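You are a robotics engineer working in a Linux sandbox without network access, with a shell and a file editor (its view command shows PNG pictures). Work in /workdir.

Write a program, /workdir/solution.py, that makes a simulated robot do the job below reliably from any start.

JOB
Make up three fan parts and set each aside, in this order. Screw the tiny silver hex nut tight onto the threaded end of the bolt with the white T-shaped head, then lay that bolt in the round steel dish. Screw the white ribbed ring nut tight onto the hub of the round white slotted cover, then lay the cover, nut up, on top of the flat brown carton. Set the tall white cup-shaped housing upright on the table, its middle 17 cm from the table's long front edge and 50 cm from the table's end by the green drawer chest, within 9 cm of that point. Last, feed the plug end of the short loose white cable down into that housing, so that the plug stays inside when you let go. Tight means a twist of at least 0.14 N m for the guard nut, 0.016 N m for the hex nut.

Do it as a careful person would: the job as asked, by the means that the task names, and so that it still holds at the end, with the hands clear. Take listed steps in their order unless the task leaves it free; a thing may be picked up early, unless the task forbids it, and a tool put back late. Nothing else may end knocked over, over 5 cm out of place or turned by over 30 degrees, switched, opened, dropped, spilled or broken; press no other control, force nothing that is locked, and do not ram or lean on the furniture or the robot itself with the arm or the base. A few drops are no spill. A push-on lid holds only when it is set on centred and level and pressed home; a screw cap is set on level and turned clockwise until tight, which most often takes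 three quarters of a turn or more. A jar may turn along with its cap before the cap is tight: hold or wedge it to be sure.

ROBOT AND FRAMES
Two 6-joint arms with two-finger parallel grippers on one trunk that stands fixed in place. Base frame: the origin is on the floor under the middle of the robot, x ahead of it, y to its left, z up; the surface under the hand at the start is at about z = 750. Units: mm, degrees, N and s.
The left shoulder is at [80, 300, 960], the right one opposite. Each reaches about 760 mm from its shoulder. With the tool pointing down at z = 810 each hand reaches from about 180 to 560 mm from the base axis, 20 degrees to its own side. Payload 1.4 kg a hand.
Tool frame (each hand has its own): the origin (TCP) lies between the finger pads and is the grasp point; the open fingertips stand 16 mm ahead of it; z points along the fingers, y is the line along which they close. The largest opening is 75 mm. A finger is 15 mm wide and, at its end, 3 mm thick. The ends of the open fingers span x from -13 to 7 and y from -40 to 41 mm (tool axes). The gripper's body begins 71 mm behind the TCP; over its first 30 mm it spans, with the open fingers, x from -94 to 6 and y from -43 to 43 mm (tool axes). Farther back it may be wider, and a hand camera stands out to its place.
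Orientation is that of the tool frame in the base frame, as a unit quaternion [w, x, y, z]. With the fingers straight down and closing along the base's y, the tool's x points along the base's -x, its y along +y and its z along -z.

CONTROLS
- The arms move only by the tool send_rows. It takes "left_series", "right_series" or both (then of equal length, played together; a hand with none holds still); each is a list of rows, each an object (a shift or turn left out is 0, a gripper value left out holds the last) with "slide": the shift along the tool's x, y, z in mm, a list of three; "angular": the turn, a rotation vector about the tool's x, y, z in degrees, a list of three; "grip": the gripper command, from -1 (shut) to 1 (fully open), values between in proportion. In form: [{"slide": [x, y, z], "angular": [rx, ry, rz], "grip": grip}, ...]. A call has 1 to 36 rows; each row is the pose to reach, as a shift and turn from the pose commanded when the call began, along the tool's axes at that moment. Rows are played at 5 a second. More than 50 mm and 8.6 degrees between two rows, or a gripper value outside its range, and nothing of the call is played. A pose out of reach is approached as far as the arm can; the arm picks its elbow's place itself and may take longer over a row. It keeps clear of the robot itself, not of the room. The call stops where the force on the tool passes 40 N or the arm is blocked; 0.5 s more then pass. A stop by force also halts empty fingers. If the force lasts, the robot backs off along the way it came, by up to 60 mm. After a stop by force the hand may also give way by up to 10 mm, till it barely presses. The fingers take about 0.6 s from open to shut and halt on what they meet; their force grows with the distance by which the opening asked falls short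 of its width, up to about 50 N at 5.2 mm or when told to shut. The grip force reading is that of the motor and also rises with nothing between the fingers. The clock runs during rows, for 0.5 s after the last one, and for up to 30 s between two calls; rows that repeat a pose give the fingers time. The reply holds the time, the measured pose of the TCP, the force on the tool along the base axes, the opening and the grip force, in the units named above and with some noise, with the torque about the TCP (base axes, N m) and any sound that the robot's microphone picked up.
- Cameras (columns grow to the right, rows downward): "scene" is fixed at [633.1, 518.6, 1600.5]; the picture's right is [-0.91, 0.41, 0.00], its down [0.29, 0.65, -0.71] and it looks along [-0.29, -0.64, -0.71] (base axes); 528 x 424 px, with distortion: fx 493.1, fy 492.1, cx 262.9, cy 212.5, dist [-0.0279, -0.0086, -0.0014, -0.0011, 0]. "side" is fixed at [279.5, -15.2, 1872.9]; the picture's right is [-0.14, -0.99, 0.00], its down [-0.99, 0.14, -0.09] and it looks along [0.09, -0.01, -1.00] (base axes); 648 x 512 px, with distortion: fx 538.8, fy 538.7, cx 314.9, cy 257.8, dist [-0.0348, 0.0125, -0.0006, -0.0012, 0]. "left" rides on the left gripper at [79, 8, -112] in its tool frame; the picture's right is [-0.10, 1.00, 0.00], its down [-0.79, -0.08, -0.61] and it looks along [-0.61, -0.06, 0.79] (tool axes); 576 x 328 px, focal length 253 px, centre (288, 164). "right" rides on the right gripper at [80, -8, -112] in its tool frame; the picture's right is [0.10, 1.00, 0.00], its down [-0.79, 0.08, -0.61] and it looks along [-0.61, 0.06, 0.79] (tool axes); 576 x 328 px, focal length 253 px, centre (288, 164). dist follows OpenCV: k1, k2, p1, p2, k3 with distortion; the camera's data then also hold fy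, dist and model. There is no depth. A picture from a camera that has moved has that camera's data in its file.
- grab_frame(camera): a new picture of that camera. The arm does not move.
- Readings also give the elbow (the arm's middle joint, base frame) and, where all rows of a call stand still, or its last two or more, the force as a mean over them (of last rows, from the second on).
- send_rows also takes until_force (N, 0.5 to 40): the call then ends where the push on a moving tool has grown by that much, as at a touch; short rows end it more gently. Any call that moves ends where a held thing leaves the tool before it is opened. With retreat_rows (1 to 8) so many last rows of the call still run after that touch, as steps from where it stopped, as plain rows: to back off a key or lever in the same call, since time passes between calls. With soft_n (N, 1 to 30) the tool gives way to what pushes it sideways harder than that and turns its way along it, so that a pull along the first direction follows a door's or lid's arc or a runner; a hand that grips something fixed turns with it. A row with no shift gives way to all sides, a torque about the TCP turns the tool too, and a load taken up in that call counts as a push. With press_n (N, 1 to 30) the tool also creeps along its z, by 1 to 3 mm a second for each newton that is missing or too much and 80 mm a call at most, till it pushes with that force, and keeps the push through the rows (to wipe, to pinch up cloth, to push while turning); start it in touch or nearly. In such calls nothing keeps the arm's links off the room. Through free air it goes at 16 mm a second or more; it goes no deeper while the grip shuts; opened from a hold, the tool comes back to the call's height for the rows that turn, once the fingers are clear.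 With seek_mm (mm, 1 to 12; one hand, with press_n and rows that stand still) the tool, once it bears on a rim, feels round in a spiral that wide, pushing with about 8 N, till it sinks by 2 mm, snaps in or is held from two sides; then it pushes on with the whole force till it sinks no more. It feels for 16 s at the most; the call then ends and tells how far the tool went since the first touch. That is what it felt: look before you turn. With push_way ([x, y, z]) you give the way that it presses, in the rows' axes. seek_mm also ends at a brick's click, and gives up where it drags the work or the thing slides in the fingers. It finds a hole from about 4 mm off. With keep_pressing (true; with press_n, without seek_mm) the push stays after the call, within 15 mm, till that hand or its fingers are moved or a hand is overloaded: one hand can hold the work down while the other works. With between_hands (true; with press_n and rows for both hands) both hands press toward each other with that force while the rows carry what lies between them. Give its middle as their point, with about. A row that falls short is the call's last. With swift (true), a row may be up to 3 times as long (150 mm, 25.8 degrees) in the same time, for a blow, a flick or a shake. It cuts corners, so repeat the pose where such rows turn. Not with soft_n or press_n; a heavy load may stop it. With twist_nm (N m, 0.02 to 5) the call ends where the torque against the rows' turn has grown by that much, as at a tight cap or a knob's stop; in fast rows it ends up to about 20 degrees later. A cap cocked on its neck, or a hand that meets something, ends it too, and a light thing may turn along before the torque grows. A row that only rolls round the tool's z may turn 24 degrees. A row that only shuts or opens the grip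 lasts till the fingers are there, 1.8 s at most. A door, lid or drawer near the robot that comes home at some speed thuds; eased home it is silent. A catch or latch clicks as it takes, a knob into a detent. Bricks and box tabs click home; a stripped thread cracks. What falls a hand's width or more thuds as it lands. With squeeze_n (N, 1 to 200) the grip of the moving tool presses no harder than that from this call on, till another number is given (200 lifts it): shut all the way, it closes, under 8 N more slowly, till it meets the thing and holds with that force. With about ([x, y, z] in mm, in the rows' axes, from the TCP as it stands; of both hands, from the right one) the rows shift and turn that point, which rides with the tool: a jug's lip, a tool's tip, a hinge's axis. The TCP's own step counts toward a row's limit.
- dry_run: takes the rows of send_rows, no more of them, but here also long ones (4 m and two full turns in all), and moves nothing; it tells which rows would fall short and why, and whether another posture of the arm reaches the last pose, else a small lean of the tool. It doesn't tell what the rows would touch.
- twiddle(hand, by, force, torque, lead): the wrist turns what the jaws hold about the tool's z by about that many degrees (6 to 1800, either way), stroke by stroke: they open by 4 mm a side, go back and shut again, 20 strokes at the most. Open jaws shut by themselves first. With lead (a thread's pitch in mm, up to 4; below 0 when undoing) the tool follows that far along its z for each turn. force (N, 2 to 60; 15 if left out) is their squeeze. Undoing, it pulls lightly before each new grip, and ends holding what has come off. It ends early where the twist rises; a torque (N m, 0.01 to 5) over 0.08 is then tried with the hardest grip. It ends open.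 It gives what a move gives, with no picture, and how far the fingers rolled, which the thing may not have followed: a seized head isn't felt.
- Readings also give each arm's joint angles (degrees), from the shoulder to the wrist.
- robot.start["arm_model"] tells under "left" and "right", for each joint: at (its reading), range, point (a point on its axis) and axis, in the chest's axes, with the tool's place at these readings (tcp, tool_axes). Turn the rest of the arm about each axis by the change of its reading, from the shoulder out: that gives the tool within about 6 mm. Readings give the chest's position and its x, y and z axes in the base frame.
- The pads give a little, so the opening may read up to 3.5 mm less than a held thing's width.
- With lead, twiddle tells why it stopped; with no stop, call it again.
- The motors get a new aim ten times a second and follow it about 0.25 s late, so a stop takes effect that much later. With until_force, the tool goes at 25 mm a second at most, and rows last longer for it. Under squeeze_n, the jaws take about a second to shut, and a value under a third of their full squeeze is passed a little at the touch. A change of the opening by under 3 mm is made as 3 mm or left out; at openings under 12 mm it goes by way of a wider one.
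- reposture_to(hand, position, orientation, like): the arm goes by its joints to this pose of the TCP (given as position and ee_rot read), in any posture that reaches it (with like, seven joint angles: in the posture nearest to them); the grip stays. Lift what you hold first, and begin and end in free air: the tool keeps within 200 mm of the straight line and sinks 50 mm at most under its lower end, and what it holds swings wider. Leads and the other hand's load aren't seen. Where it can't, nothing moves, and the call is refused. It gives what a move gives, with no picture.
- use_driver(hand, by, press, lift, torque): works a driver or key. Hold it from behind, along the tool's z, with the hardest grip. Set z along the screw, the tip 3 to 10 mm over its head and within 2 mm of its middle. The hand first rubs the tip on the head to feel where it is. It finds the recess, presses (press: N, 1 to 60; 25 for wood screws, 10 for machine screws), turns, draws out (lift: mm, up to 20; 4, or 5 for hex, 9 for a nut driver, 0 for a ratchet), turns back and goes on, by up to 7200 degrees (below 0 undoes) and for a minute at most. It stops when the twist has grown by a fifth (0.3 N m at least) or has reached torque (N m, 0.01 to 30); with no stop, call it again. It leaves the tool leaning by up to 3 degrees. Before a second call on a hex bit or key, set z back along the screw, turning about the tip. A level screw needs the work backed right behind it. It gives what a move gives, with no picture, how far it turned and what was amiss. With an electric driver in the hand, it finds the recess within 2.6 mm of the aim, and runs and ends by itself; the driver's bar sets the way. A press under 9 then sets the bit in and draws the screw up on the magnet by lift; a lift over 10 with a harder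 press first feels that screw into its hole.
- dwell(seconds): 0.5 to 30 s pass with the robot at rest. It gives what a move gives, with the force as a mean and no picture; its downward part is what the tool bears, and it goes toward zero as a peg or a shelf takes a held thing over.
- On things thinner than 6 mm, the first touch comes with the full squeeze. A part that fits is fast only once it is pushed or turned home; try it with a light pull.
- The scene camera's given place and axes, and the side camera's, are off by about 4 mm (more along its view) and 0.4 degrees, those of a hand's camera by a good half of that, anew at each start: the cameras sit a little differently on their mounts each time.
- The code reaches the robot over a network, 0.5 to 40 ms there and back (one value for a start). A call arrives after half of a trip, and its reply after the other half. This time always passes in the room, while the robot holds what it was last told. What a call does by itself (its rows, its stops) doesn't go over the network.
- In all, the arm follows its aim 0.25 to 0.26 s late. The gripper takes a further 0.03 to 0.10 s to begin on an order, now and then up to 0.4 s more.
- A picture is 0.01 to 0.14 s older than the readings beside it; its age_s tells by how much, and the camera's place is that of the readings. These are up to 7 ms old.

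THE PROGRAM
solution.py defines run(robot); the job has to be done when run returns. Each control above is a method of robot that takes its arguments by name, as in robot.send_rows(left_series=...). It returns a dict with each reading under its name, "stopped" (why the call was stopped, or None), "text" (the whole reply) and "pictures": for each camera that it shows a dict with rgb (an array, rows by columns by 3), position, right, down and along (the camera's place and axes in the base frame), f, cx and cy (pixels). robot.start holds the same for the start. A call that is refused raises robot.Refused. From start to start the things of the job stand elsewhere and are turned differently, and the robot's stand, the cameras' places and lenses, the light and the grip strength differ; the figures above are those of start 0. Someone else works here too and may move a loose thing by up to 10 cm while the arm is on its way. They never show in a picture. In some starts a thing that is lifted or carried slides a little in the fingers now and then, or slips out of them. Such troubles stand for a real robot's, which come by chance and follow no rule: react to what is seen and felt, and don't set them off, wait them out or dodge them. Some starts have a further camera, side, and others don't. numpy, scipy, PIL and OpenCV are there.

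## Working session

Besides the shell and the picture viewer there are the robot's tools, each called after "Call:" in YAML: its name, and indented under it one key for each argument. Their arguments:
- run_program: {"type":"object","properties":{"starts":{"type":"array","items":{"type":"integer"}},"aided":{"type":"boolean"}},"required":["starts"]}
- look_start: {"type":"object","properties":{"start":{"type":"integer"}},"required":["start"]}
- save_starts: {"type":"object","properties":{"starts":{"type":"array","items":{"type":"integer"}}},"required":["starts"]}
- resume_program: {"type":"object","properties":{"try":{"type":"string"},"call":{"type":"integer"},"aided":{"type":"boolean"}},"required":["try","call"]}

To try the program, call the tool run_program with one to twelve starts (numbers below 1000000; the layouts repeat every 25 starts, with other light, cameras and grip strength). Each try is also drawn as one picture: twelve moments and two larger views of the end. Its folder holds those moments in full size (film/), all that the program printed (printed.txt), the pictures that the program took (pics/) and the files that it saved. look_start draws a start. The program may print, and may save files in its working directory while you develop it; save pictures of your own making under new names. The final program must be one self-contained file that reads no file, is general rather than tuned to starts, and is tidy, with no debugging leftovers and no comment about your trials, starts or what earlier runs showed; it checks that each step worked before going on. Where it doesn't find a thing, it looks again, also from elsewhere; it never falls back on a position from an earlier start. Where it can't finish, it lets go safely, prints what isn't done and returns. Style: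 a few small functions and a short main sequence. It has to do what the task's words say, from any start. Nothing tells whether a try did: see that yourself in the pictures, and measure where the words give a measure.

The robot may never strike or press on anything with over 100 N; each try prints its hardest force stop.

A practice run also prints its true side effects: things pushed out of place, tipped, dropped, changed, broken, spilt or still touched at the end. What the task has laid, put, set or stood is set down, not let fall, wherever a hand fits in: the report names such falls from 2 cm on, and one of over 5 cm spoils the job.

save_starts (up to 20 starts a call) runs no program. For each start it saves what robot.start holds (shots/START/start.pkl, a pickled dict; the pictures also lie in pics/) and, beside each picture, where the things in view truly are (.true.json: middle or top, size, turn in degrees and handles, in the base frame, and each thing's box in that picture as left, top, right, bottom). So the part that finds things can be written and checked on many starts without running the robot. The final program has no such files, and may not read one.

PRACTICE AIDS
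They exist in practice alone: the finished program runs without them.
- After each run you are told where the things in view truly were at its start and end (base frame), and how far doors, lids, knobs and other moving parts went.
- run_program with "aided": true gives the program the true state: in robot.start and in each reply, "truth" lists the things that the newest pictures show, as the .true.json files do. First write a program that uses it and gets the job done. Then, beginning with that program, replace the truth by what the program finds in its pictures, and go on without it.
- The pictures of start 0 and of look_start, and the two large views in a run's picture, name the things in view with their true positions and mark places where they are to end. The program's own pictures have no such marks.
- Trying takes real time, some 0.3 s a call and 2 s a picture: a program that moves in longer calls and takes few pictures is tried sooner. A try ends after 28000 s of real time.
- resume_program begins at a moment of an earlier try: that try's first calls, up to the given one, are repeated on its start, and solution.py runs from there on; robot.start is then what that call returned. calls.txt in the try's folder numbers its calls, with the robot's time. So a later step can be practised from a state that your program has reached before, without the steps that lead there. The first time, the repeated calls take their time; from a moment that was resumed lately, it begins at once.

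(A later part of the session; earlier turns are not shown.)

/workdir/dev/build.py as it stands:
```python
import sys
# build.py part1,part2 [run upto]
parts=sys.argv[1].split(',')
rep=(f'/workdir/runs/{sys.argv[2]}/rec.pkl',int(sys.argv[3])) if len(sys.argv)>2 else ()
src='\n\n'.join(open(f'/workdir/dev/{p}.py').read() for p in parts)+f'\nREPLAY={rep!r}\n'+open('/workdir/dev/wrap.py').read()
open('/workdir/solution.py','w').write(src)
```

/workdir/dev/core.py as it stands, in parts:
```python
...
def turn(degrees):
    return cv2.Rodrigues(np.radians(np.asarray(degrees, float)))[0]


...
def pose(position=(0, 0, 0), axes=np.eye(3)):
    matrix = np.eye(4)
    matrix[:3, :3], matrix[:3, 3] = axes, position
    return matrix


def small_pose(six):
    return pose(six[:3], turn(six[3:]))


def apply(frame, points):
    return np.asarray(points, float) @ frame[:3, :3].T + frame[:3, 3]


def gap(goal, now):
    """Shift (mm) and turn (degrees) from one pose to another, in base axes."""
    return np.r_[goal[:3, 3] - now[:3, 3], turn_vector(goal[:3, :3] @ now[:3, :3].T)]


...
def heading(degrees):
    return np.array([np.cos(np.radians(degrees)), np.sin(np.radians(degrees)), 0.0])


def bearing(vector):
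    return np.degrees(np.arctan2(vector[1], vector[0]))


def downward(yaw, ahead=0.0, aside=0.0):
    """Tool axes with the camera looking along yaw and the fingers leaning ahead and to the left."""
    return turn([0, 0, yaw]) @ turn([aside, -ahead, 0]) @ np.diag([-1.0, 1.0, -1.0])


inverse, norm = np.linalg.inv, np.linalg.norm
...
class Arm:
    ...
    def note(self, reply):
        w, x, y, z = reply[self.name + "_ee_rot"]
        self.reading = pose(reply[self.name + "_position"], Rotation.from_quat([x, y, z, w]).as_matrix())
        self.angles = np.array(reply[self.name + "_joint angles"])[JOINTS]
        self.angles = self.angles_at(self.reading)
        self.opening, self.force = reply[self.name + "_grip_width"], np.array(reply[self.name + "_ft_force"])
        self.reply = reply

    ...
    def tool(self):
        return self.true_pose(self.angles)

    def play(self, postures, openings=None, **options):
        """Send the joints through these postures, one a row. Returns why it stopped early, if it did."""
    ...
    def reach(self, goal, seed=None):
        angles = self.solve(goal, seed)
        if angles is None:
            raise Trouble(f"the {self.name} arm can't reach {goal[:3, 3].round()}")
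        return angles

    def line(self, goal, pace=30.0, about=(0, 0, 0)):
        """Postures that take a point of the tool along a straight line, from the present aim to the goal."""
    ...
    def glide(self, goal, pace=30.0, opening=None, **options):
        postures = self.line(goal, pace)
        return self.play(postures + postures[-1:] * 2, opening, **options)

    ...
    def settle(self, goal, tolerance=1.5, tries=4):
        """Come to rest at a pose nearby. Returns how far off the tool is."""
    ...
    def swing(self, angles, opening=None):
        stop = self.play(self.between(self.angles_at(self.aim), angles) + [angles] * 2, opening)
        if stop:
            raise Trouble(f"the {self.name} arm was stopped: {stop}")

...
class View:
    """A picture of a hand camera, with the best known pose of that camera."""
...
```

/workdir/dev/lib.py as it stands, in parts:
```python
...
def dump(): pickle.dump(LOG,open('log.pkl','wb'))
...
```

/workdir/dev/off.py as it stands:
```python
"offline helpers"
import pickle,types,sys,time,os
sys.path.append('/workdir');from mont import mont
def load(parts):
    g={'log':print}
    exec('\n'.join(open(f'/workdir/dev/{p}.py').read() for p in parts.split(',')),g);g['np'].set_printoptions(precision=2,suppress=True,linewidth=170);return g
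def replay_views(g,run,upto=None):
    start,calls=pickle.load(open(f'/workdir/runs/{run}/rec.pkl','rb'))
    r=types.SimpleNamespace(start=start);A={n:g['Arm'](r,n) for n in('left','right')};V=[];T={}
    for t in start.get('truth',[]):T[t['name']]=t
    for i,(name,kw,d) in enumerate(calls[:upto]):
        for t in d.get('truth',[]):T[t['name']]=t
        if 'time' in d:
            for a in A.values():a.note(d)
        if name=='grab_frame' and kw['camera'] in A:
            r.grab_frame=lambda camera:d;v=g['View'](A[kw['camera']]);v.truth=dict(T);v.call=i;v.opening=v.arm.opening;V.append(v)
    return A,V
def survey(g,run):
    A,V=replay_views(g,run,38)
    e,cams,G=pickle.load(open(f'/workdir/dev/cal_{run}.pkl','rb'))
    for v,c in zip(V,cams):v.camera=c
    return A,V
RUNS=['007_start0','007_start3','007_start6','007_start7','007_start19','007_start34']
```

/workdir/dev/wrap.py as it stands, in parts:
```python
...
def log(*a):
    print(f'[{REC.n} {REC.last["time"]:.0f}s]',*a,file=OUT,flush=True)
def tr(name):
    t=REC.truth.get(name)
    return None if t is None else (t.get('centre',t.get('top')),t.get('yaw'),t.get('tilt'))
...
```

```bash
cd /workdir/dev; d=$(ls ../runs | tail -1); tail -n +20 ../runs/$d/out.txt; python3 pics.py $d:-9 g=.8
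```

```text
[78 137s] None [-0.26 -0.71 -1.46 -0.25  0.51  0.01] [-0.2  0.1  0.9]
[79 138s] None [-0.35 -0.99 -1.08 -0.35  0.48  0.01] [-1.2 -1.9  0.8]
[80 140s] None [-0.23 -1.2  -0.08 -0.25  0.51  0.01] [-2.1 -0.8  1. ]
[82 142s] nut 9.9 58.7 [ 0.17 -0.87  1.29 -0.18  0.29  0.  ]
[83 142s] ([360.0, -21.0, 753.0], -90.0, 0)
[85 143s] 9.9 ([356.0, -25.0, 848.0], -90.0, 1)
[87 162s] [ 28.15   6.9   95.05  82.61  75.88 -16.23]
[92 178s] [ 64.47  25.87 140.74 -58.9   89.93  -0.49] ([252.0, -143.0, 882.0], 28.0, 19)
[98 183s] [-0.63  0.31 -0.27 -0.04  0.   -0.07] ([252.0, -143.0, 882.0], 28.0, 19) ([251.0, -145.0, 943.0], -78.0, 12)
[102 188s] [ 0.28 -0.29  0.12 -0.01  0.04 -0.06] ([252.0, -143.0, 882.0], 28.0, 19) ([249.0, -141.0, 930.0], -78.0, 12)
[106 195s] [ 38.06  -0.82 113.29  70.88  76.13 -86.48] ([253.0, -141.0, 929.0], 2.0, 11)
```

View /workdir/v/a.png

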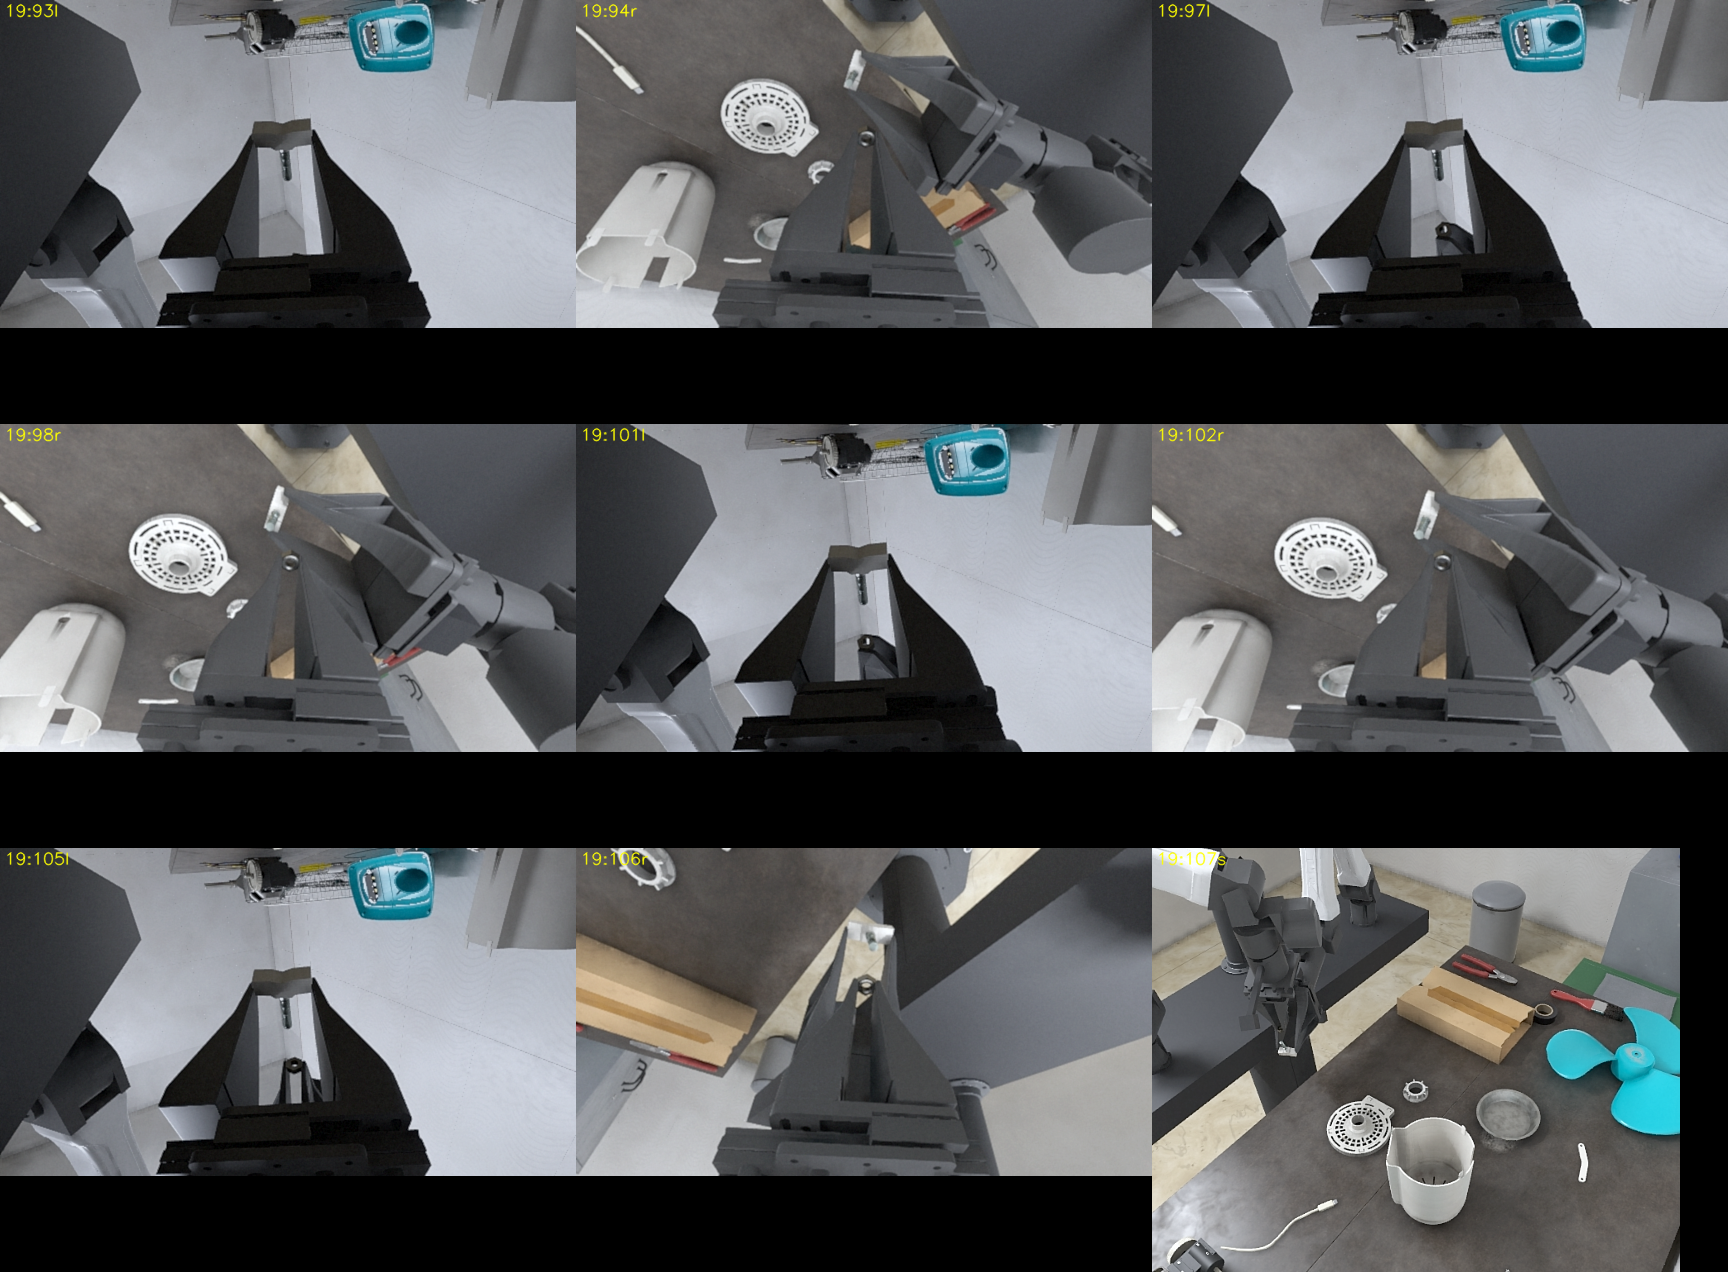

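```bash
cd /workdir/dev; python3 pics.py 011_start19:97,101,105 cam=left crop=245,110,335,250 zoom=5 g=.5; cp ../v/a.png ../v/b.png; python3 pics.py 011_start19:98,102,106 crop=245,50,335,160 zoom=5 g=.8; python3 -c "
import cv2,numpy as np
cv2.imwrite('../v/a.png',np.vstack([cv2.imread('../v/b.png'),cv2.imread('../v/a.png')]))"
```

```text
(no output)
```

View /workdir/v/a.png

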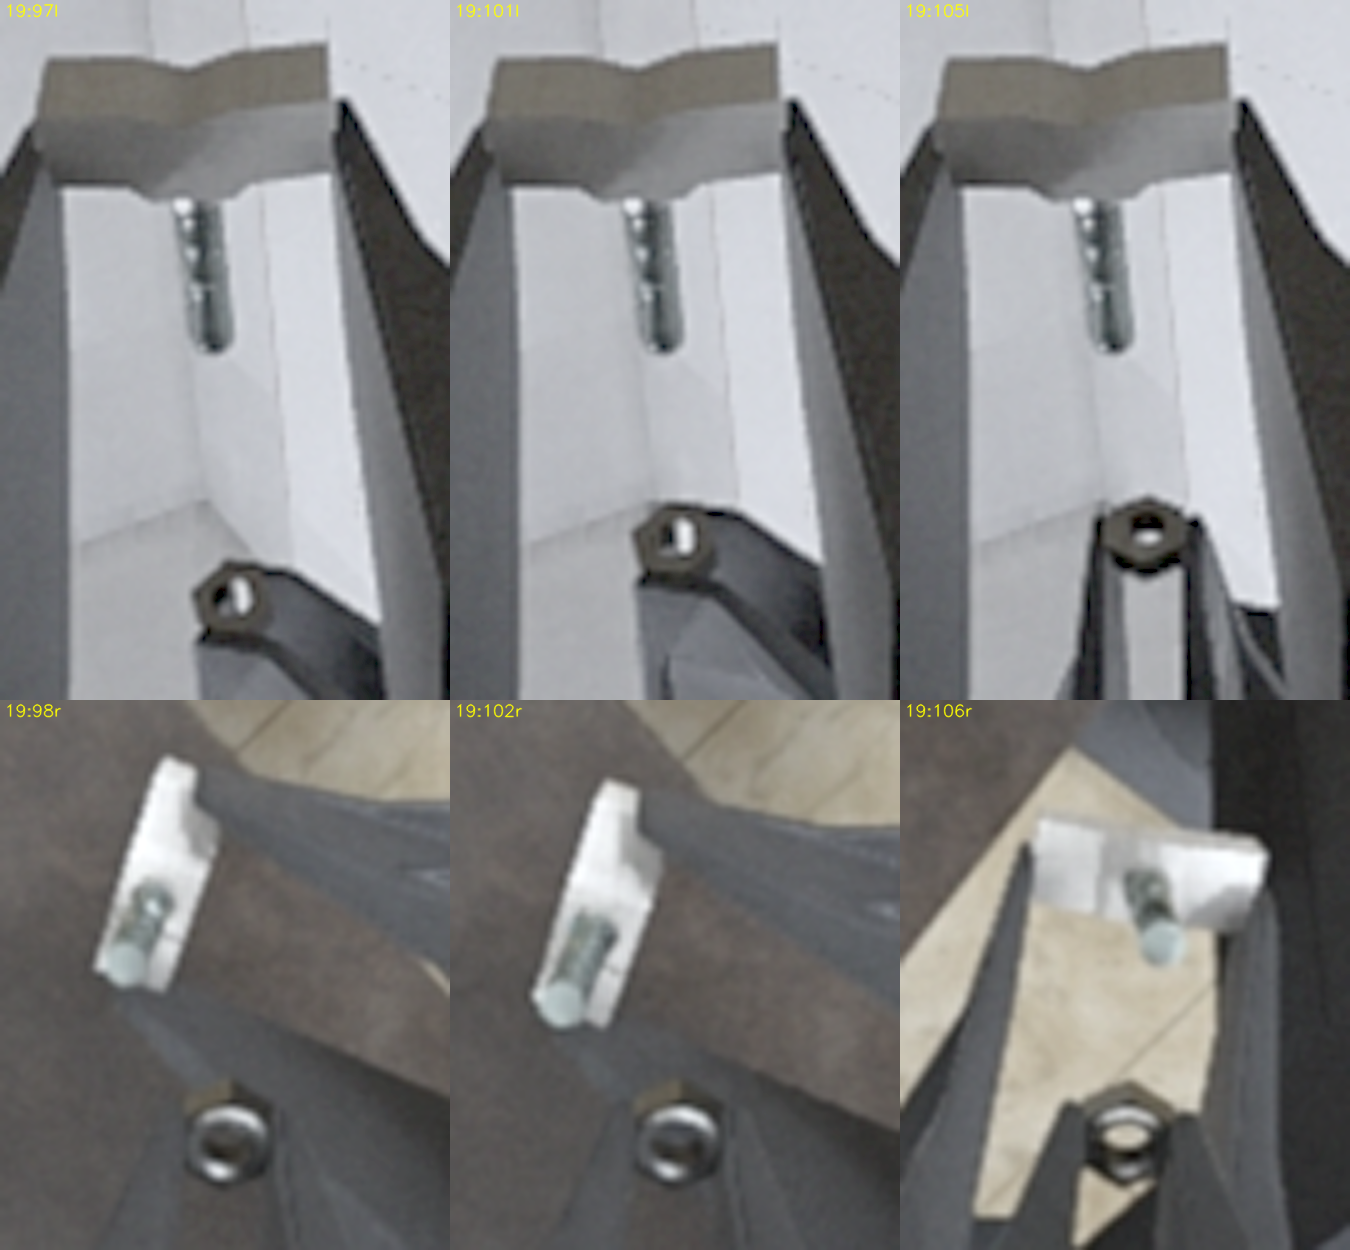

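```bash
cd /workdir/dev
cat > e7.py <<'E'
def both(L,R):
    a,b=View(L),View(R);return a,b
def more(robot,L,R,G):
    HL=pose([260,-120,880],downward(-64,80))
    tip=apply(HL,[-35,0,10])+[7,-11,-13.5];ax=HL[:3,:3]@[-.9945,0,.1045]
    def nutpose(h,roll=0,tip=tip,N=(2.5,0,16)):
        z=-ax;x=-heading(42);x=x-z*(x@z);x/=norm(x)
        return pose(tip+ax*h,np.c_[x,np.cross(z,x),z]@turn([0,0,roll]))@inverse(pose(N))
    R.swing(R.reach(nutpose(50)));log(R.angles)
    L.swing(L.reach(HL));L.settle(HL);log(L.angles,tr('wing bolt'))
    V=[]
    for r in(90,45,0,-45,-90):
        R.glide(nutpose(17,r));R.settle(nutpose(17,r),3);V.append(both(L,R));log(R.angles,tr('wing bolt'),tr('hex nut'))
    pickle.dump(([(v.rgb,v.camera,v.focal,v.centre) for a in V for v in a],R.mount,tip,ax),open('v.pkl','wb'))
    more2(robot,L,R,G,V,nutpose)
def more2(*a):pass
E
python3 build.py core,see,e6,e7 009_start19 86
```

```text
(no output)
```

Call:
resume_program:
  try: "009_start19"
  call: 86
  aided: true

```text
start 19: the program ran to its end; ended at 210 s after 26 calls; force stops 0; side effects: wing bolt is still touched; tilt nut is still touched; picture: runs/012_start19/film.png
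truly, at the start (base frame, mm): wing bolt middle [360.0, 91.0, 755.0], turned 0.0 degrees; steel screw dish top [620.0, 50.0, 751.0], turned -90.0 degrees; front cover middle [408.0, -130.0, 765.0], turned 92.0 degrees; flat carton middle [400.0, 240.0, 775.0], turned 0.0 degrees; motor cowl middle [596.0, -172.0, 831.0], turned -150.0 degrees; table's front leaf top [360.0, 20.0, 750.0], turned -90.0 degrees; cable plug middle [468.0, -284.0, 753.0], turned -118.0 degrees; white cable middle [432.0, -376.0, 752.0]; pliers middle [351.0, 412.0, 758.0], turned 0.0 degrees; insulating tape middle [540.0, 360.0, 759.0], turned -90.0 degrees; crank wheel middle [359.0, -482.0, 785.0], turned to 0.0 degrees (shut 0.0, open 360.0); fan motor middle [363.0, -523.0, 789.0], turned -90.0 degrees; paint brush middle [610.0, 455.0, 757.0], turned 7.0 degrees; hex nut middle [360.0, -20.0, 753.0], turned -90.0 degrees; swing knob middle [667.0, -439.0, 758.0], turned -113.0 degrees; guard nut middle [440.0, 0.0, 757.0], turned -90.0 degrees
truly, at the end (base frame, mm): wing bolt middle [253.0, -142.0, 882.0], turned 28.0 degrees; steel screw dish top [620.0, 50.0, 751.0], turned -90.0 degrees; front cover middle [408.0, -130.0, 765.0], turned 92.0 degrees; flat carton middle [400.0, 240.0, 775.0], turned 0.0 degrees; motor cowl middle [596.0, -172.0, 831.0], turned -150.0 degrees; table's front leaf top [360.0, 20.0, 750.0], turned -90.0 degrees; cable plug middle [468.0, -284.0, 753.0], turned -118.0 degrees; hex nut middle [263.0, -152.0, 921.0], turned 12.0 degrees; guard nut middle [440.0, 0.0, 757.0], turned -90.0 degrees; white cable middle [432.0, -376.0, 752.0]; crank wheel middle [359.0, -482.0, 785.0], turned to 0.0 degrees (shut 0.0, open 360.0); fan motor middle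 [363.0, -523.0, 789.0], turned -90.0 degrees; steel screw dish middle [620.0, 50.0, 760.0], turned -90.0 degrees; yellow motor lead middle [328.0, -553.0, 758.0]; white motor lead middle [330.0, -554.0, 762.0]; red motor lead middle [338.0, -556.0, 758.0]
truly, parts that move: crank wheel turns from 0 (shut) to 360 (open) degrees: 0 at the start, 0 to 0 on the way, 0 at the end
```

```bash
cd /workdir/dev; d=$(ls ../runs | tail -1); tail -n +26 ../runs/$d/out.txt; python3 pics.py $d:-5 cam=left crop=255,140,325,220 zoom=5 g=.5 cols=5; cp ../v/a.png ../v/b.png; python3 pics.py $d:-5 cam=right crop=255,80,325,160 zoom=5 g=.8 cols=5; python3 -c "
import cv2,numpy as np
cv2.imwrite('../v/a.png',np.vstack([cv2.imread('../v/b.png'),cv2.imread('../v/a.png')]))"
```

```text
[87 162s] [ 22.93   8.14 100.35  78.06  71.91 -21.04]
[92 179s] [ 64.42  27.41 141.4  -62.83  90.11  -0.49] ([253.0, -142.0, 882.0], 28.0, 17)
[96 186s] [ 14.69   5.11 114.68  68.48  72.25  60.03] ([253.0, -142.0, 882.0], 28.0, 17) ([259.0, -150.0, 922.0], -168.0, 16)
[100 192s] [ 19.17   9.27 108.62  69.04  71.68  19.56] ([253.0, -142.0, 882.0], 28.0, 17) ([257.0, -151.0, 922.0], -124.0, 16)
[104 198s] [ 25.29   9.34 106.58  69.95  71.68 -19.11] ([253.0, -142.0, 882.0], 28.0, 17) ([257.0, -153.0, 921.0], -79.0, 16)
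[108 204s] [ 30.32   4.9  109.87  69.92  71.81 -59.03] ([253.0, -142.0, 882.0], 28.0, 17) ([260.0, -155.0, 920.0], -32.0, 15)
[112 210s] [  32.32   -2.59  117.01   69.24   72.21 -101.72] ([253.0, -142.0, 882.0], 28.0, 17) ([263.0, -152.0, 921.0], 12.0, 15)
```

View /workdir/v/a.png

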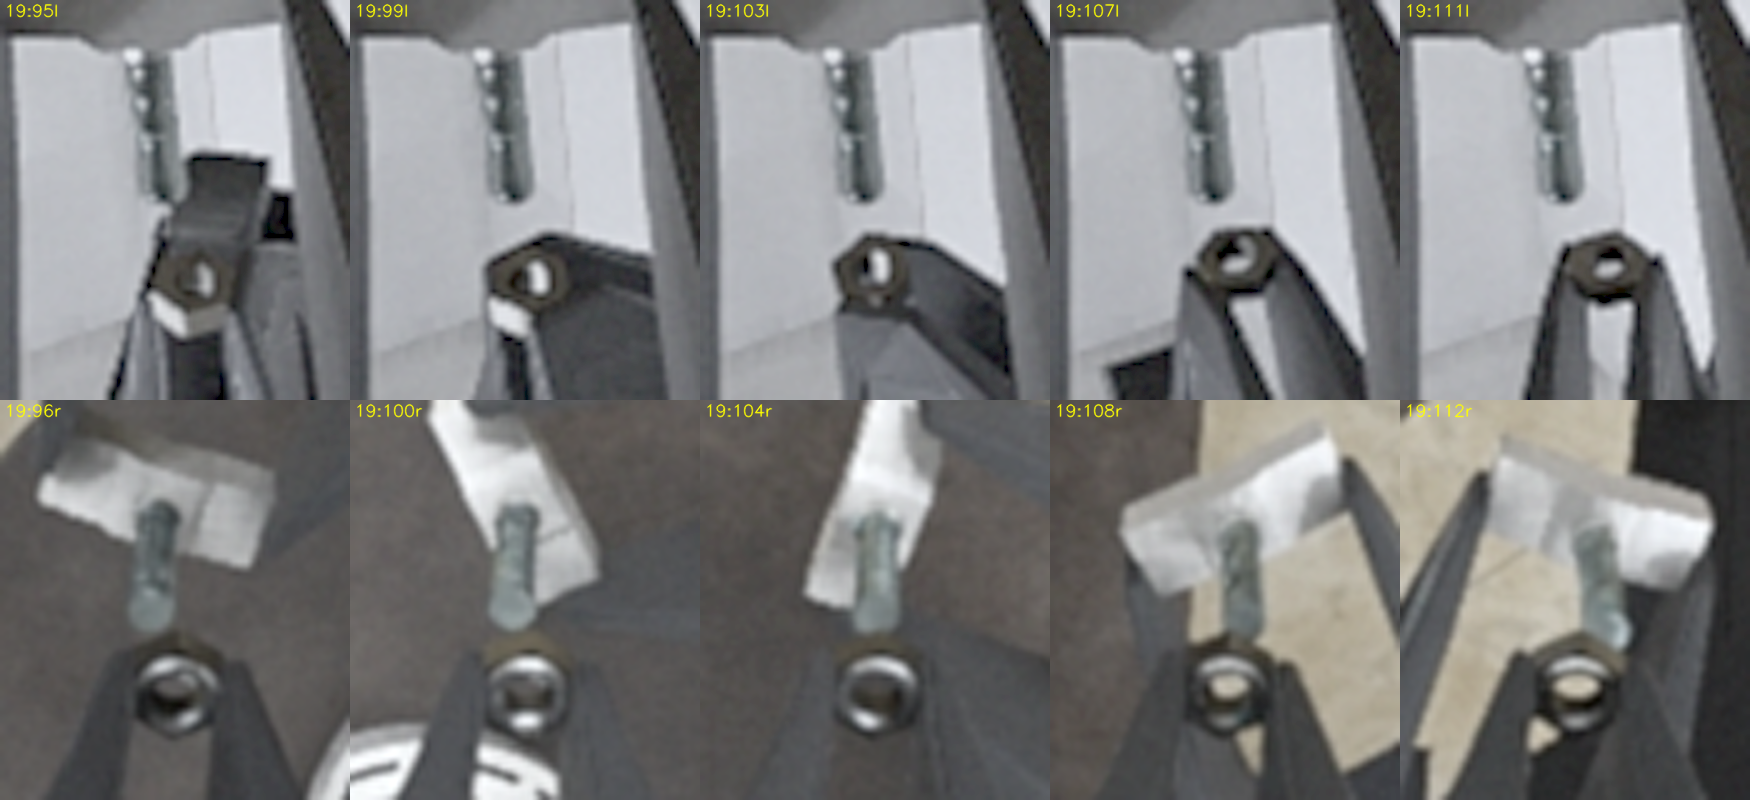

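```bash
cd /workdir/dev; cat > t7.py <<'E'
from off import *
g=load('core,see');globals().update(g)
V,mount,tip,ax=pickle.load(open('../runs/012_start19/v.pkl','rb'))
Lv,Rv=V[0::2],V[1::2];f,c=Rv[0][2:];fl,cl=Lv[0][2:]
def zr(x,y,k):return np.array([255+(x-350*k+.5)/5-.5,80+(y-400+.5)/5-.5])
def zl(x,y,k):return np.array([255+(x-350*k+.5)/5-.5,140+(y+.5)/5-.5])
def pr(C,p,f=f,c=c):q=apply(inverse(C),p);return c+f*q[:2]/q[2]
tipR=[zr(152,608,0),zr(513,608,1),zr(877,614,2),None,zr(1607,627,4)]
nutR=zr(877,691,2)
nutL=[zl(192,279,0),zl(528,277,1),zl(870,268,2),zl(1233,259,3),zl(1605,262,4)]
tipL=zl(863,188,2)
T=[v[1]@inverse(mount) for v in Rv]
r=mount[:3,:3]@np.r_[(nutR-c)/f,1]
for z in(9,11,13):print('nut ray',mount[:3,3]+r*(z-mount[2,3])/r[2])
r=least_squares(lambda P:np.ravel([pr(v[1],P)-t for v,t in zip(Rv,tipR) if t is not None]),tip);P=r.x;print('tip',P,P-tip,r.fun)
tru=np.array([[259,-150,922],[257,-151,922],[257,-153,921],[260,-155,920],[263,-152,921.]])
r=least_squares(lambda x:np.r_[np.ravel([apply(t,[x[0],x[1],13.5])+x[2:] for t in T]-tru)],np.zeros(5));print('truthfit',r.x,r.fun)
def F(x):
    P,N,C=x[:3],x[3:6],Lv[0][1]@small_pose(x[6:])
    return np.r_[np.ravel([pr(v[1],P)-t for v,t in zip(Rv,tipR) if t is not None]),pr(mount,N-[0,0,5])-nutR,pr(C,P,fl,cl)-tipL,np.ravel([pr(C,apply(t,N),fl,cl)-n for t,n in zip(T,nutL)]),x[6:9]/15*.3,x[9:]/2*.3]
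r=least_squares(F,np.r_[P,2.5,0,16,np.zeros(6)]);print(r.x,'\n',r.fun)
E
python3 t7.py
```

```text
nut ray [ 6.18 -0.12  9.  ]
nut ray [ 4.94  0.03 11.  ]
nut ray [ 3.7   0.18 13.  ]
tip [ 272.31 -146.69  900.02] [-1.67 -1.38  0.79] [ 0.95  1.47  0.32 -0.53  0.38 -1.33 -0.36  0.4 ]
truthfit [  4.79   0.48 -16.74  -1.49   3.57] [-0.53  0.42  0.16  0.27 -0.12  0.13  0.43 -0.04  0.17  0.36  0.27  0.07 -0.53 -0.53 -0.53]
[ 272.33 -146.68  899.95    3.9     0.41   17.57   -4.45    6.01   17.77    3.72    1.07   -1.07] 
 [ 0.97  1.44  0.31 -0.56  0.35 -1.37 -0.39  0.31  0.45  0.13 -0.01  0.11 -0.83  0.27  0.17  0.48  0.8   0.36  0.41 -0.96 -0.52 -0.28 -0.09  0.12  0.36  0.56  0.16 -0.16]
```

```bash
cd /workdir/dev; cat > e8.py <<'E'
def more2(robot,L,R,G,V,nutpose):
    P=np.array([272.3,-146.7,900]);N=(4.9,0,16)
    np_=lambda h,r:nutpose(h,r,P,N)
    def st(t):
        both(L,R);e=inverse(np_(0,0)@pose(N))@R.tool@pose(N)
        log(t,'nut@',e[:3,3],round(bearing(e[:3,0])),'L',gap(L.tool,L0)[:3],R.opening,tr('wing bolt'),tr('hex nut'),[l for l in R.reply['text'].split('\n') if 'sound' in l or 'hear' in l],R.reply['stopped'])
    L0=L.tool
    R.glide(np_(4,-90));log(R.settle(np_(4,-90),.8,8));st('above')
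    for h in(0,-3,-6,-9):
        R.glide(np_(h,-90),2);st(h)
    for r in(-60,-20,20,60,100):
        R.play(R.line(np_(-9,r),about=N));st(r)
    for h in(0,6,12):
        R.glide(np_(h,100),2);st(h)
    log(R.reply['text'])
E
python3 build.py core,see,e6,e7,e8 012_start19 112; tail -2 ../runs/012_start19/calls.txt
```

```text
111 209.9 s grab_frame
112 209.9 s grab_frame
```

Call:
resume_program:
  try: "012_start19"
  call: 112
  aided: true

```text
start 19: the program ran to its end; ended at 274 s after 47 calls; force stops 0; side effects: wing bolt is still touched; tilt nut is still touched; picture: runs/013_start19/film.png
truly, at the start (base frame, mm): wing bolt middle [360.0, 91.0, 755.0], turned 0.0 degrees; steel screw dish top [620.0, 50.0, 751.0], turned -90.0 degrees; front cover middle [408.0, -130.0, 765.0], turned 92.0 degrees; flat carton middle [400.0, 240.0, 775.0], turned 0.0 degrees; motor cowl middle [596.0, -172.0, 831.0], turned -150.0 degrees; table's front leaf top [360.0, 20.0, 750.0], turned -90.0 degrees; cable plug middle [468.0, -284.0, 753.0], turned -118.0 degrees; white cable middle [432.0, -376.0, 752.0]; pliers middle [351.0, 412.0, 758.0], turned 0.0 degrees; insulating tape middle [540.0, 360.0, 759.0], turned -90.0 degrees; crank wheel middle [359.0, -482.0, 785.0], turned to 0.0 degrees (shut 0.0, open 360.0); fan motor middle [363.0, -523.0, 789.0], turned -90.0 degrees; paint brush middle [610.0, 455.0, 757.0], turned 7.0 degrees; hex nut middle [360.0, -20.0, 753.0], turned -90.0 degrees; swing knob middle [667.0, -439.0, 758.0], turned -113.0 degrees; guard nut middle [440.0, 0.0, 757.0], turned -90.0 degrees
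truly, at the end (base frame, mm): wing bolt middle [253.0, -144.0, 890.0], turned 28.0 degrees; steel screw dish top [620.0, 50.0, 751.0], turned -90.0 degrees; front cover middle [408.0, -130.0, 765.0], turned 92.0 degrees; flat carton middle [400.0, 240.0, 775.0], turned 0.0 degrees; motor cowl middle [596.0, -172.0, 831.0], turned -150.0 degrees; table's front leaf top [360.0, 20.0, 750.0], turned -90.0 degrees; cable plug middle [468.0, -284.0, 753.0], turned -118.0 degrees; hex nut middle [256.0, -149.0, 912.0], turned -177.0 degrees; guard nut middle [440.0, 0.0, 757.0], turned -90.0 degrees; white cable middle [432.0, -376.0, 752.0]; crank wheel middle [359.0, -482.0, 785.0], turned to 0.0 degrees (shut 0.0, open 360.0); fan motor middle [363.0, -523.0, 789.0], turned -90.0 degrees; steel screw dish middle [620.0, 50.0, 760.0], turned -90.0 degrees
truly, parts that move: crank wheel turns from 0 (shut) to 360 (open) degrees: 0 at the start, 0 to 0 on the way, 0 at the end
```

```bash
cd /workdir/dev; cat > lr.sh <<'E'
# lr.sh run sel [cols]: left/right crops around the nut
python3 pics.py $1:$2 cam=left crop=263,140,318,205 zoom=${4:-4} g=.5 cols=${3:-7}; cp ../v/a.png ../v/b.png; python3 pics.py $1:$2 cam=right crop=263,95,318,160 zoom=${4:-4} g=.7 cols=${3:-7}; python3 -c "
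import cv2,numpy as np
cv2.imwrite('../v/a.png',np.vstack([cv2.imread('../v/b.png'),cv2.imread('../v/a.png')]))"
E
d=$(ls ../runs | tail -1); tail -n +33 ../runs/$d/out.txt; sh lr.sh $d -13
```

```text
[121 253s] 0.7703724046719738
[123 253s] above nut@ [ 0.43  0.27 -3.4 ] -90 L [0. 0. 0.] 9.9 ([253.0, -142.0, 883.0], 28.0, 17) ([257.0, -148.0, 909.0], 12.0, 15) [] None
[126 254s] 0 nut@ [-0.22  0.28 -1.51] -90 L [0. 0. 0.] 9.9 ([253.0, -142.0, 883.0], 28.0, 17) ([258.0, -148.0, 908.0], 12.0, 15) [] None
[129 256s] -3 nut@ [-0.49  0.07  0.34] -90 L [0. 0. 0.] 9.9 ([253.0, -142.0, 883.0], 28.0, 17) ([258.0, -147.0, 906.0], 12.0, 16) [] None
[132 257s] -6 nut@ [-0.69  0.25  0.91] -90 L [0. 0. 0.] 9.9 ([253.0, -142.0, 882.0], 28.0, 17) ([259.0, -147.0, 905.0], 12.0, 16) [] None
[135 258s] -9 nut@ [-1.23  0.06  3.65] -90 L [0. 0. 0.] 9.9 ([253.0, -141.0, 880.0], 28.0, 18) ([259.0, -146.0, 902.0], 12.0, 16) [] None
[138 260s] -60 nut@ [ 0.67 -0.69  7.53] -61 L [0. 0. 0.] 9.9 ([252.0, -140.0, 876.0], 28.0, 19) ([257.0, -147.0, 898.0], -17.0, 15) [] None
[141 262s] -20 nut@ [1.11 0.06 7.18] -21 L [0. 0. 0.] 9.9 ([252.0, -140.0, 876.0], 28.0, 19) ([255.0, -147.0, 898.0], -57.0, 17) [] None
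[144 264s] 20 nut@ [0.97 0.53 6.24] 19 L [0. 0. 0.] 9.9 ([252.0, -140.0, 877.0], 27.0, 19) ([255.0, -147.0, 899.0], -98.0, 17) [] None
[147 266s] 60 nut@ [0.42 0.61 8.19] 59 L [0. 0. 0.] 9.9 ([252.0, -139.0, 876.0], 28.0, 18) ([255.0, -146.0, 898.0], -138.0, 16) [] None
[150 268s] 100 nut@ [0.24 1.41 8.2 ] 99 L [0. 0. 0.] 9.9 ([253.0, -139.0, 876.0], 28.0, 17) ([255.0, -145.0, 898.0], -177.0, 15) [] None
[153 270s] 0 nut@ [1.5  1.15 3.93] 100 L [0. 0. 0.] 9.9 ([253.0, -140.0, 880.0], 28.0, 16) ([255.0, -146.0, 902.0], -177.0, 15) [] None
[156 272s] 6 nut@ [ 1.61  1.1  -0.56] 100 L [0. 0. 0.] 9.9 ([253.0, -142.0, 884.0], 28.0, 15) ([256.0, -147.0, 906.0], -177.0, 15) [] None
[159 274s] 12 nut@ [ 2.04  1.37 -6.34] 100 L [0. 0. 0.] 9.9 ([253.0, -144.0, 890.0], 28.0, 14) ([256.0, -149.0, 912.0], -177.0, 15) [] None
[159 274s] time: 273.7
left_position: [262.6, -123.1, 863.5]
left_ee_rot: [0.522, 0.423, 0.666, -0.324]
left_ft_force: [0.1, 0.4, -1.5]
left_mean force: [0.11, 0.14, -0.77]
left_moment: [0.04, 0.03, 0.0]
left_grip_width: 31.6
left_grip_force: 59.0
left_joint angles: [64.5, 27.5, 0.0, 141.6, -65.0, 90.1, -0.5]
left_elbow: [121.1, 172.0, 1193.9]
right_position: [259.3, -156.3, 928.2]
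right_ee_rot: [-0.164, 0.467, 0.867, 0.064]
right_ft_force: [-0.6, 2.2, -3.7]
right_mean force: [-0.53, 1.44, -3.79]
right_moment: [0.02, 0.0, -0.02]
right_grip_width: 9.9
right_grip_force: 58.7
right_joint angles: [14.1, 4.4, 0.0, 118.2, 66.7, 71.9, 69.2]
right_elbow: [99.0, -290.0, 1223.1]
right joints allow a turn about the tool's z of: [40.0, -200.0]
chest position: [0.1, 0.1, 959.8]
chest axes: [[1.0, 0.0, 0.0], [0.0, 1.0, 0.0], [0.0, 0.0, 1.0]]
```

View /workdir/v/a.png

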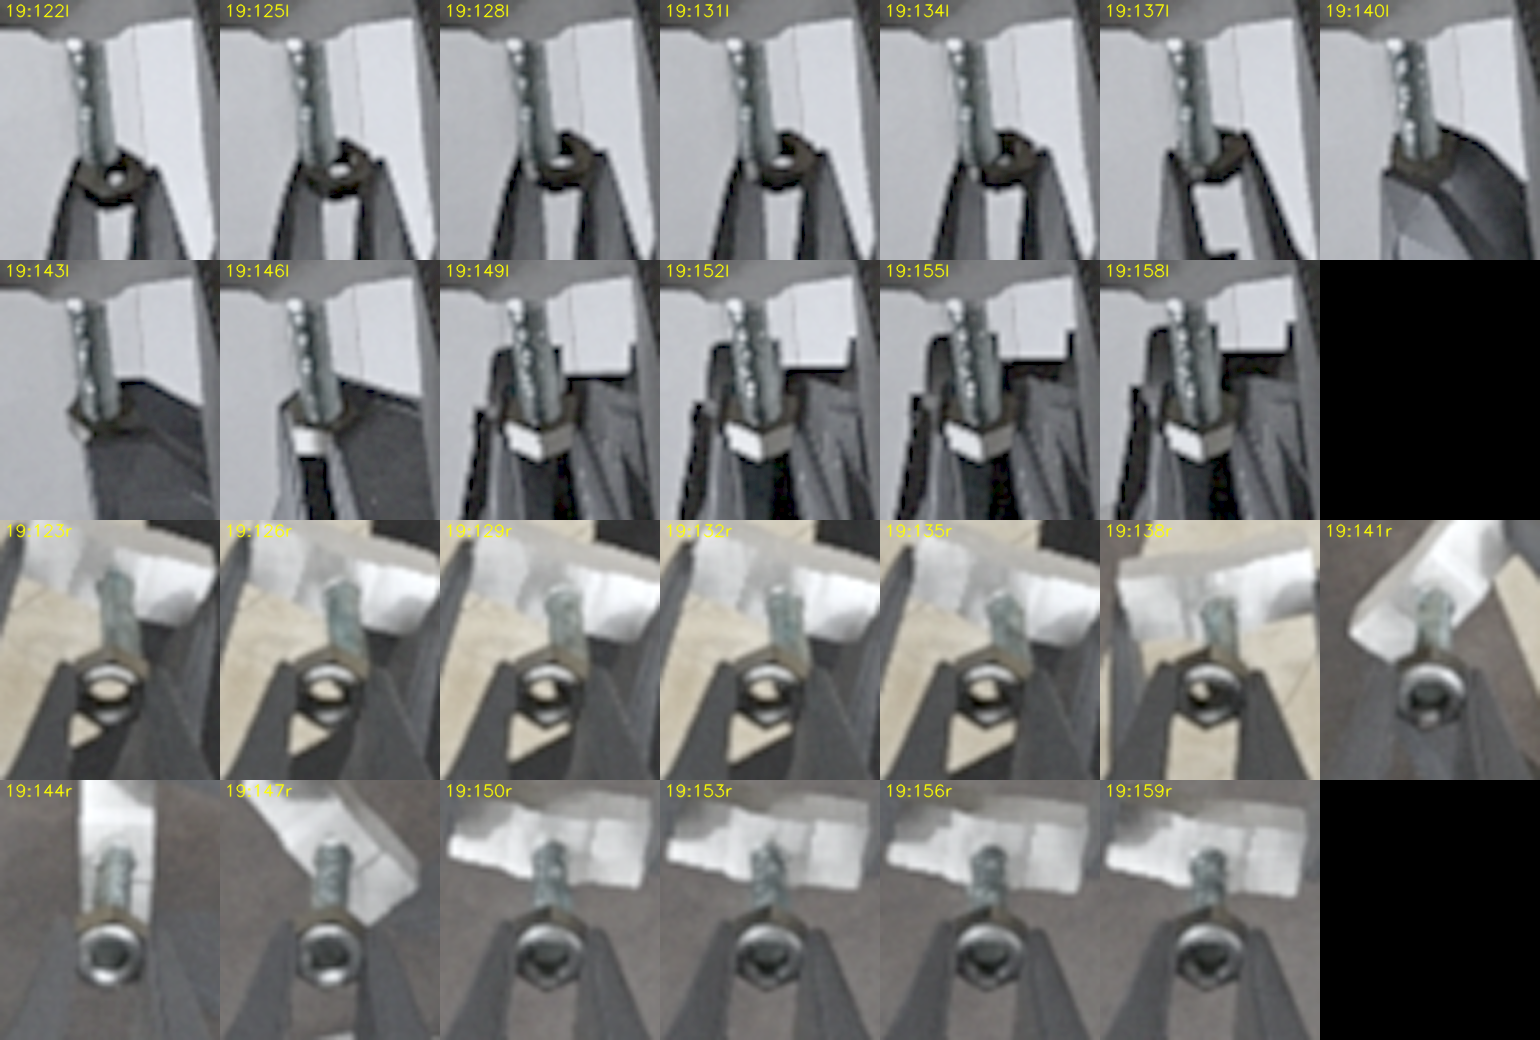

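```bash
cd /workdir/dev
python3 - <<'E'
s=open('e8.py').read()
s+='''
    def both_note(d):
        L.note(d);R.note(d)
    R.glide(np_(-2,100),3);R.settle(np_(-2,100),9,1);both_note(R.reply);st('neutral')
    for by in(120,360,720,1080,1800):
        d=robot.twiddle(hand='right',by=by,force=15,torque=.02,lead=1);both_note(d);R.aim=R.reading;st(by)
        log({k:v for k,v in d.items() if k not in('text','truth','pictures') and not k.startswith(('left','right','chest'))})
'''
open('e8.py','w').write(s)
E
python3 build.py core,see,e6,e7,e8 013_start19 159
```

```text
(no output)
```

Call:
resume_program:
  try: "013_start19"
  call: 159
  aided: true

```text
start 19: the program ran to its end; ended at 364 s after 19 calls; force stops 0; side effects: wing bolt is still touched; picture: runs/014_start19/film.png
truly, at the start (base frame, mm): wing bolt middle [360.0, 91.0, 755.0], turned 0.0 degrees; steel screw dish top [620.0, 50.0, 751.0], turned -90.0 degrees; front cover middle [408.0, -130.0, 765.0], turned 92.0 degrees; flat carton middle [400.0, 240.0, 775.0], turned 0.0 degrees; motor cowl middle [596.0, -172.0, 831.0], turned -150.0 degrees; table's front leaf top [360.0, 20.0, 750.0], turned -90.0 degrees; cable plug middle [468.0, -284.0, 753.0], turned -118.0 degrees; white cable middle [432.0, -376.0, 752.0]; pliers middle [351.0, 412.0, 758.0], turned 0.0 degrees; insulating tape middle [540.0, 360.0, 759.0], turned -90.0 degrees; crank wheel middle [359.0, -482.0, 785.0], turned to 0.0 degrees (shut 0.0, open 360.0); fan motor middle [363.0, -523.0, 789.0], turned -90.0 degrees; paint brush middle [610.0, 455.0, 757.0], turned 7.0 degrees; hex nut middle [360.0, -20.0, 753.0], turned -90.0 degrees; swing knob middle [667.0, -439.0, 758.0], turned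 -113.0 degrees; guard nut middle [440.0, 0.0, 757.0], turned -90.0 degrees
truly, at the end (base frame, mm): wing bolt middle [252.0, -142.0, 882.0], turned 27.0 degrees; steel screw dish top [620.0, 50.0, 751.0], turned -90.0 degrees; front cover middle [408.0, -130.0, 765.0], turned 92.0 degrees; flat carton middle [400.0, 240.0, 775.0], turned 0.0 degrees; motor cowl middle [596.0, -172.0, 831.0], turned -150.0 degrees; table's front leaf top [360.0, 20.0, 750.0], turned -90.0 degrees; cable plug middle [468.0, -284.0, 753.0], turned -118.0 degrees; hex nut middle [255.0, -147.0, 904.0], turned -178.0 degrees; guard nut middle [440.0, 0.0, 757.0], turned -90.0 degrees; white cable middle [432.0, -376.0, 752.0]; crank wheel middle [359.0, -482.0, 785.0], turned to 0.0 degrees (shut 0.0, open 360.0); fan motor middle [363.0, -523.0, 789.0], turned -90.0 degrees; steel screw dish middle [620.0, 50.0, 760.0], turned -90.0 degrees; yellow motor lead middle [328.0, -553.0, 758.0]; white motor lead middle [330.0, -554.0, 762.0]; blue motor lead middle [330.0, -559.0, 754.0]
truly, parts that move: crank wheel turns from 0 (shut) to 360 (open) degrees: 0 at the start, 0 to 0 on the way, 0 at the end
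```

```bash
cd /workdir/dev; d=$(ls ../runs | tail -1); sed -n '/neutral/,$p' ../runs/$d/out.txt; sh lr.sh $d -6
```

```text
[163 294s] neutral nut@ [1.2  0.84 1.67] 100 L [-0.72  0.4   0.12] 9.9 ([253.0, -142.0, 882.0], 28.0, 16) ([256.0, -147.0, 904.0], -178.0, 15) [] None
[166 356s] 120 nut@ [  5.56  -2.91 -22.12] 148 L [-0.92  0.65  0.17] 0.0 ([252.0, -142.0, 882.0], 27.0, 16) ([255.0, -147.0, 904.0], -178.0, 16) [] the grip shut on nothing
[166 356s] {'stopped': 'the grip shut on nothing', 'time': 355.5, 'fingers rolled': 1.0, 'strokes': 1}
[169 358s] 360 nut@ [  5.58  -2.94 -22.03] 148 L [-0.92  0.65  0.17] 0.0 ([252.0, -142.0, 882.0], 27.0, 16) ([255.0, -147.0, 904.0], -178.0, 16) [] the jaws are shut, and hold nothing
[169 358s] {'stopped': 'the jaws are shut, and hold nothing', 'time': 357.7, 'fingers rolled': 0.0, 'strokes': 0}
[172 360s] 720 nut@ [  5.58  -2.94 -22.03] 148 L [-1.02  0.65  0.17] 0.0 ([252.0, -142.0, 882.0], 27.0, 16) ([255.0, -147.0, 904.0], -178.0, 16) [] the jaws are shut, and hold nothing
[172 360s] {'stopped': 'the jaws are shut, and hold nothing', 'time': 359.8, 'fingers rolled': 0.0, 'strokes': 0}
[175 362s] 1080 nut@ [  5.58  -2.94 -22.03] 148 L [-1.02  0.65  0.17] 0.0 ([252.0, -142.0, 882.0], 27.0, 16) ([255.0, -147.0, 904.0], -178.0, 16) [] the jaws are shut, and hold nothing
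[175 362s] {'stopped': 'the jaws are shut, and hold nothing', 'time': 361.9, 'fingers rolled': 0.0, 'strokes': 0}
[178 364s] 1800 nut@ [  5.65  -2.87 -22.02] 148 L [-1.02  0.65  0.17] 0.0 ([252.0, -142.0, 882.0], 27.0, 16) ([255.0, -147.0, 904.0], -178.0, 16) [] the jaws are shut, and hold nothing
[178 364s] {'stopped': 'the jaws are shut, and hold nothing', 'time': 364.1, 'fingers rolled': 0.0, 'strokes': 0}
```

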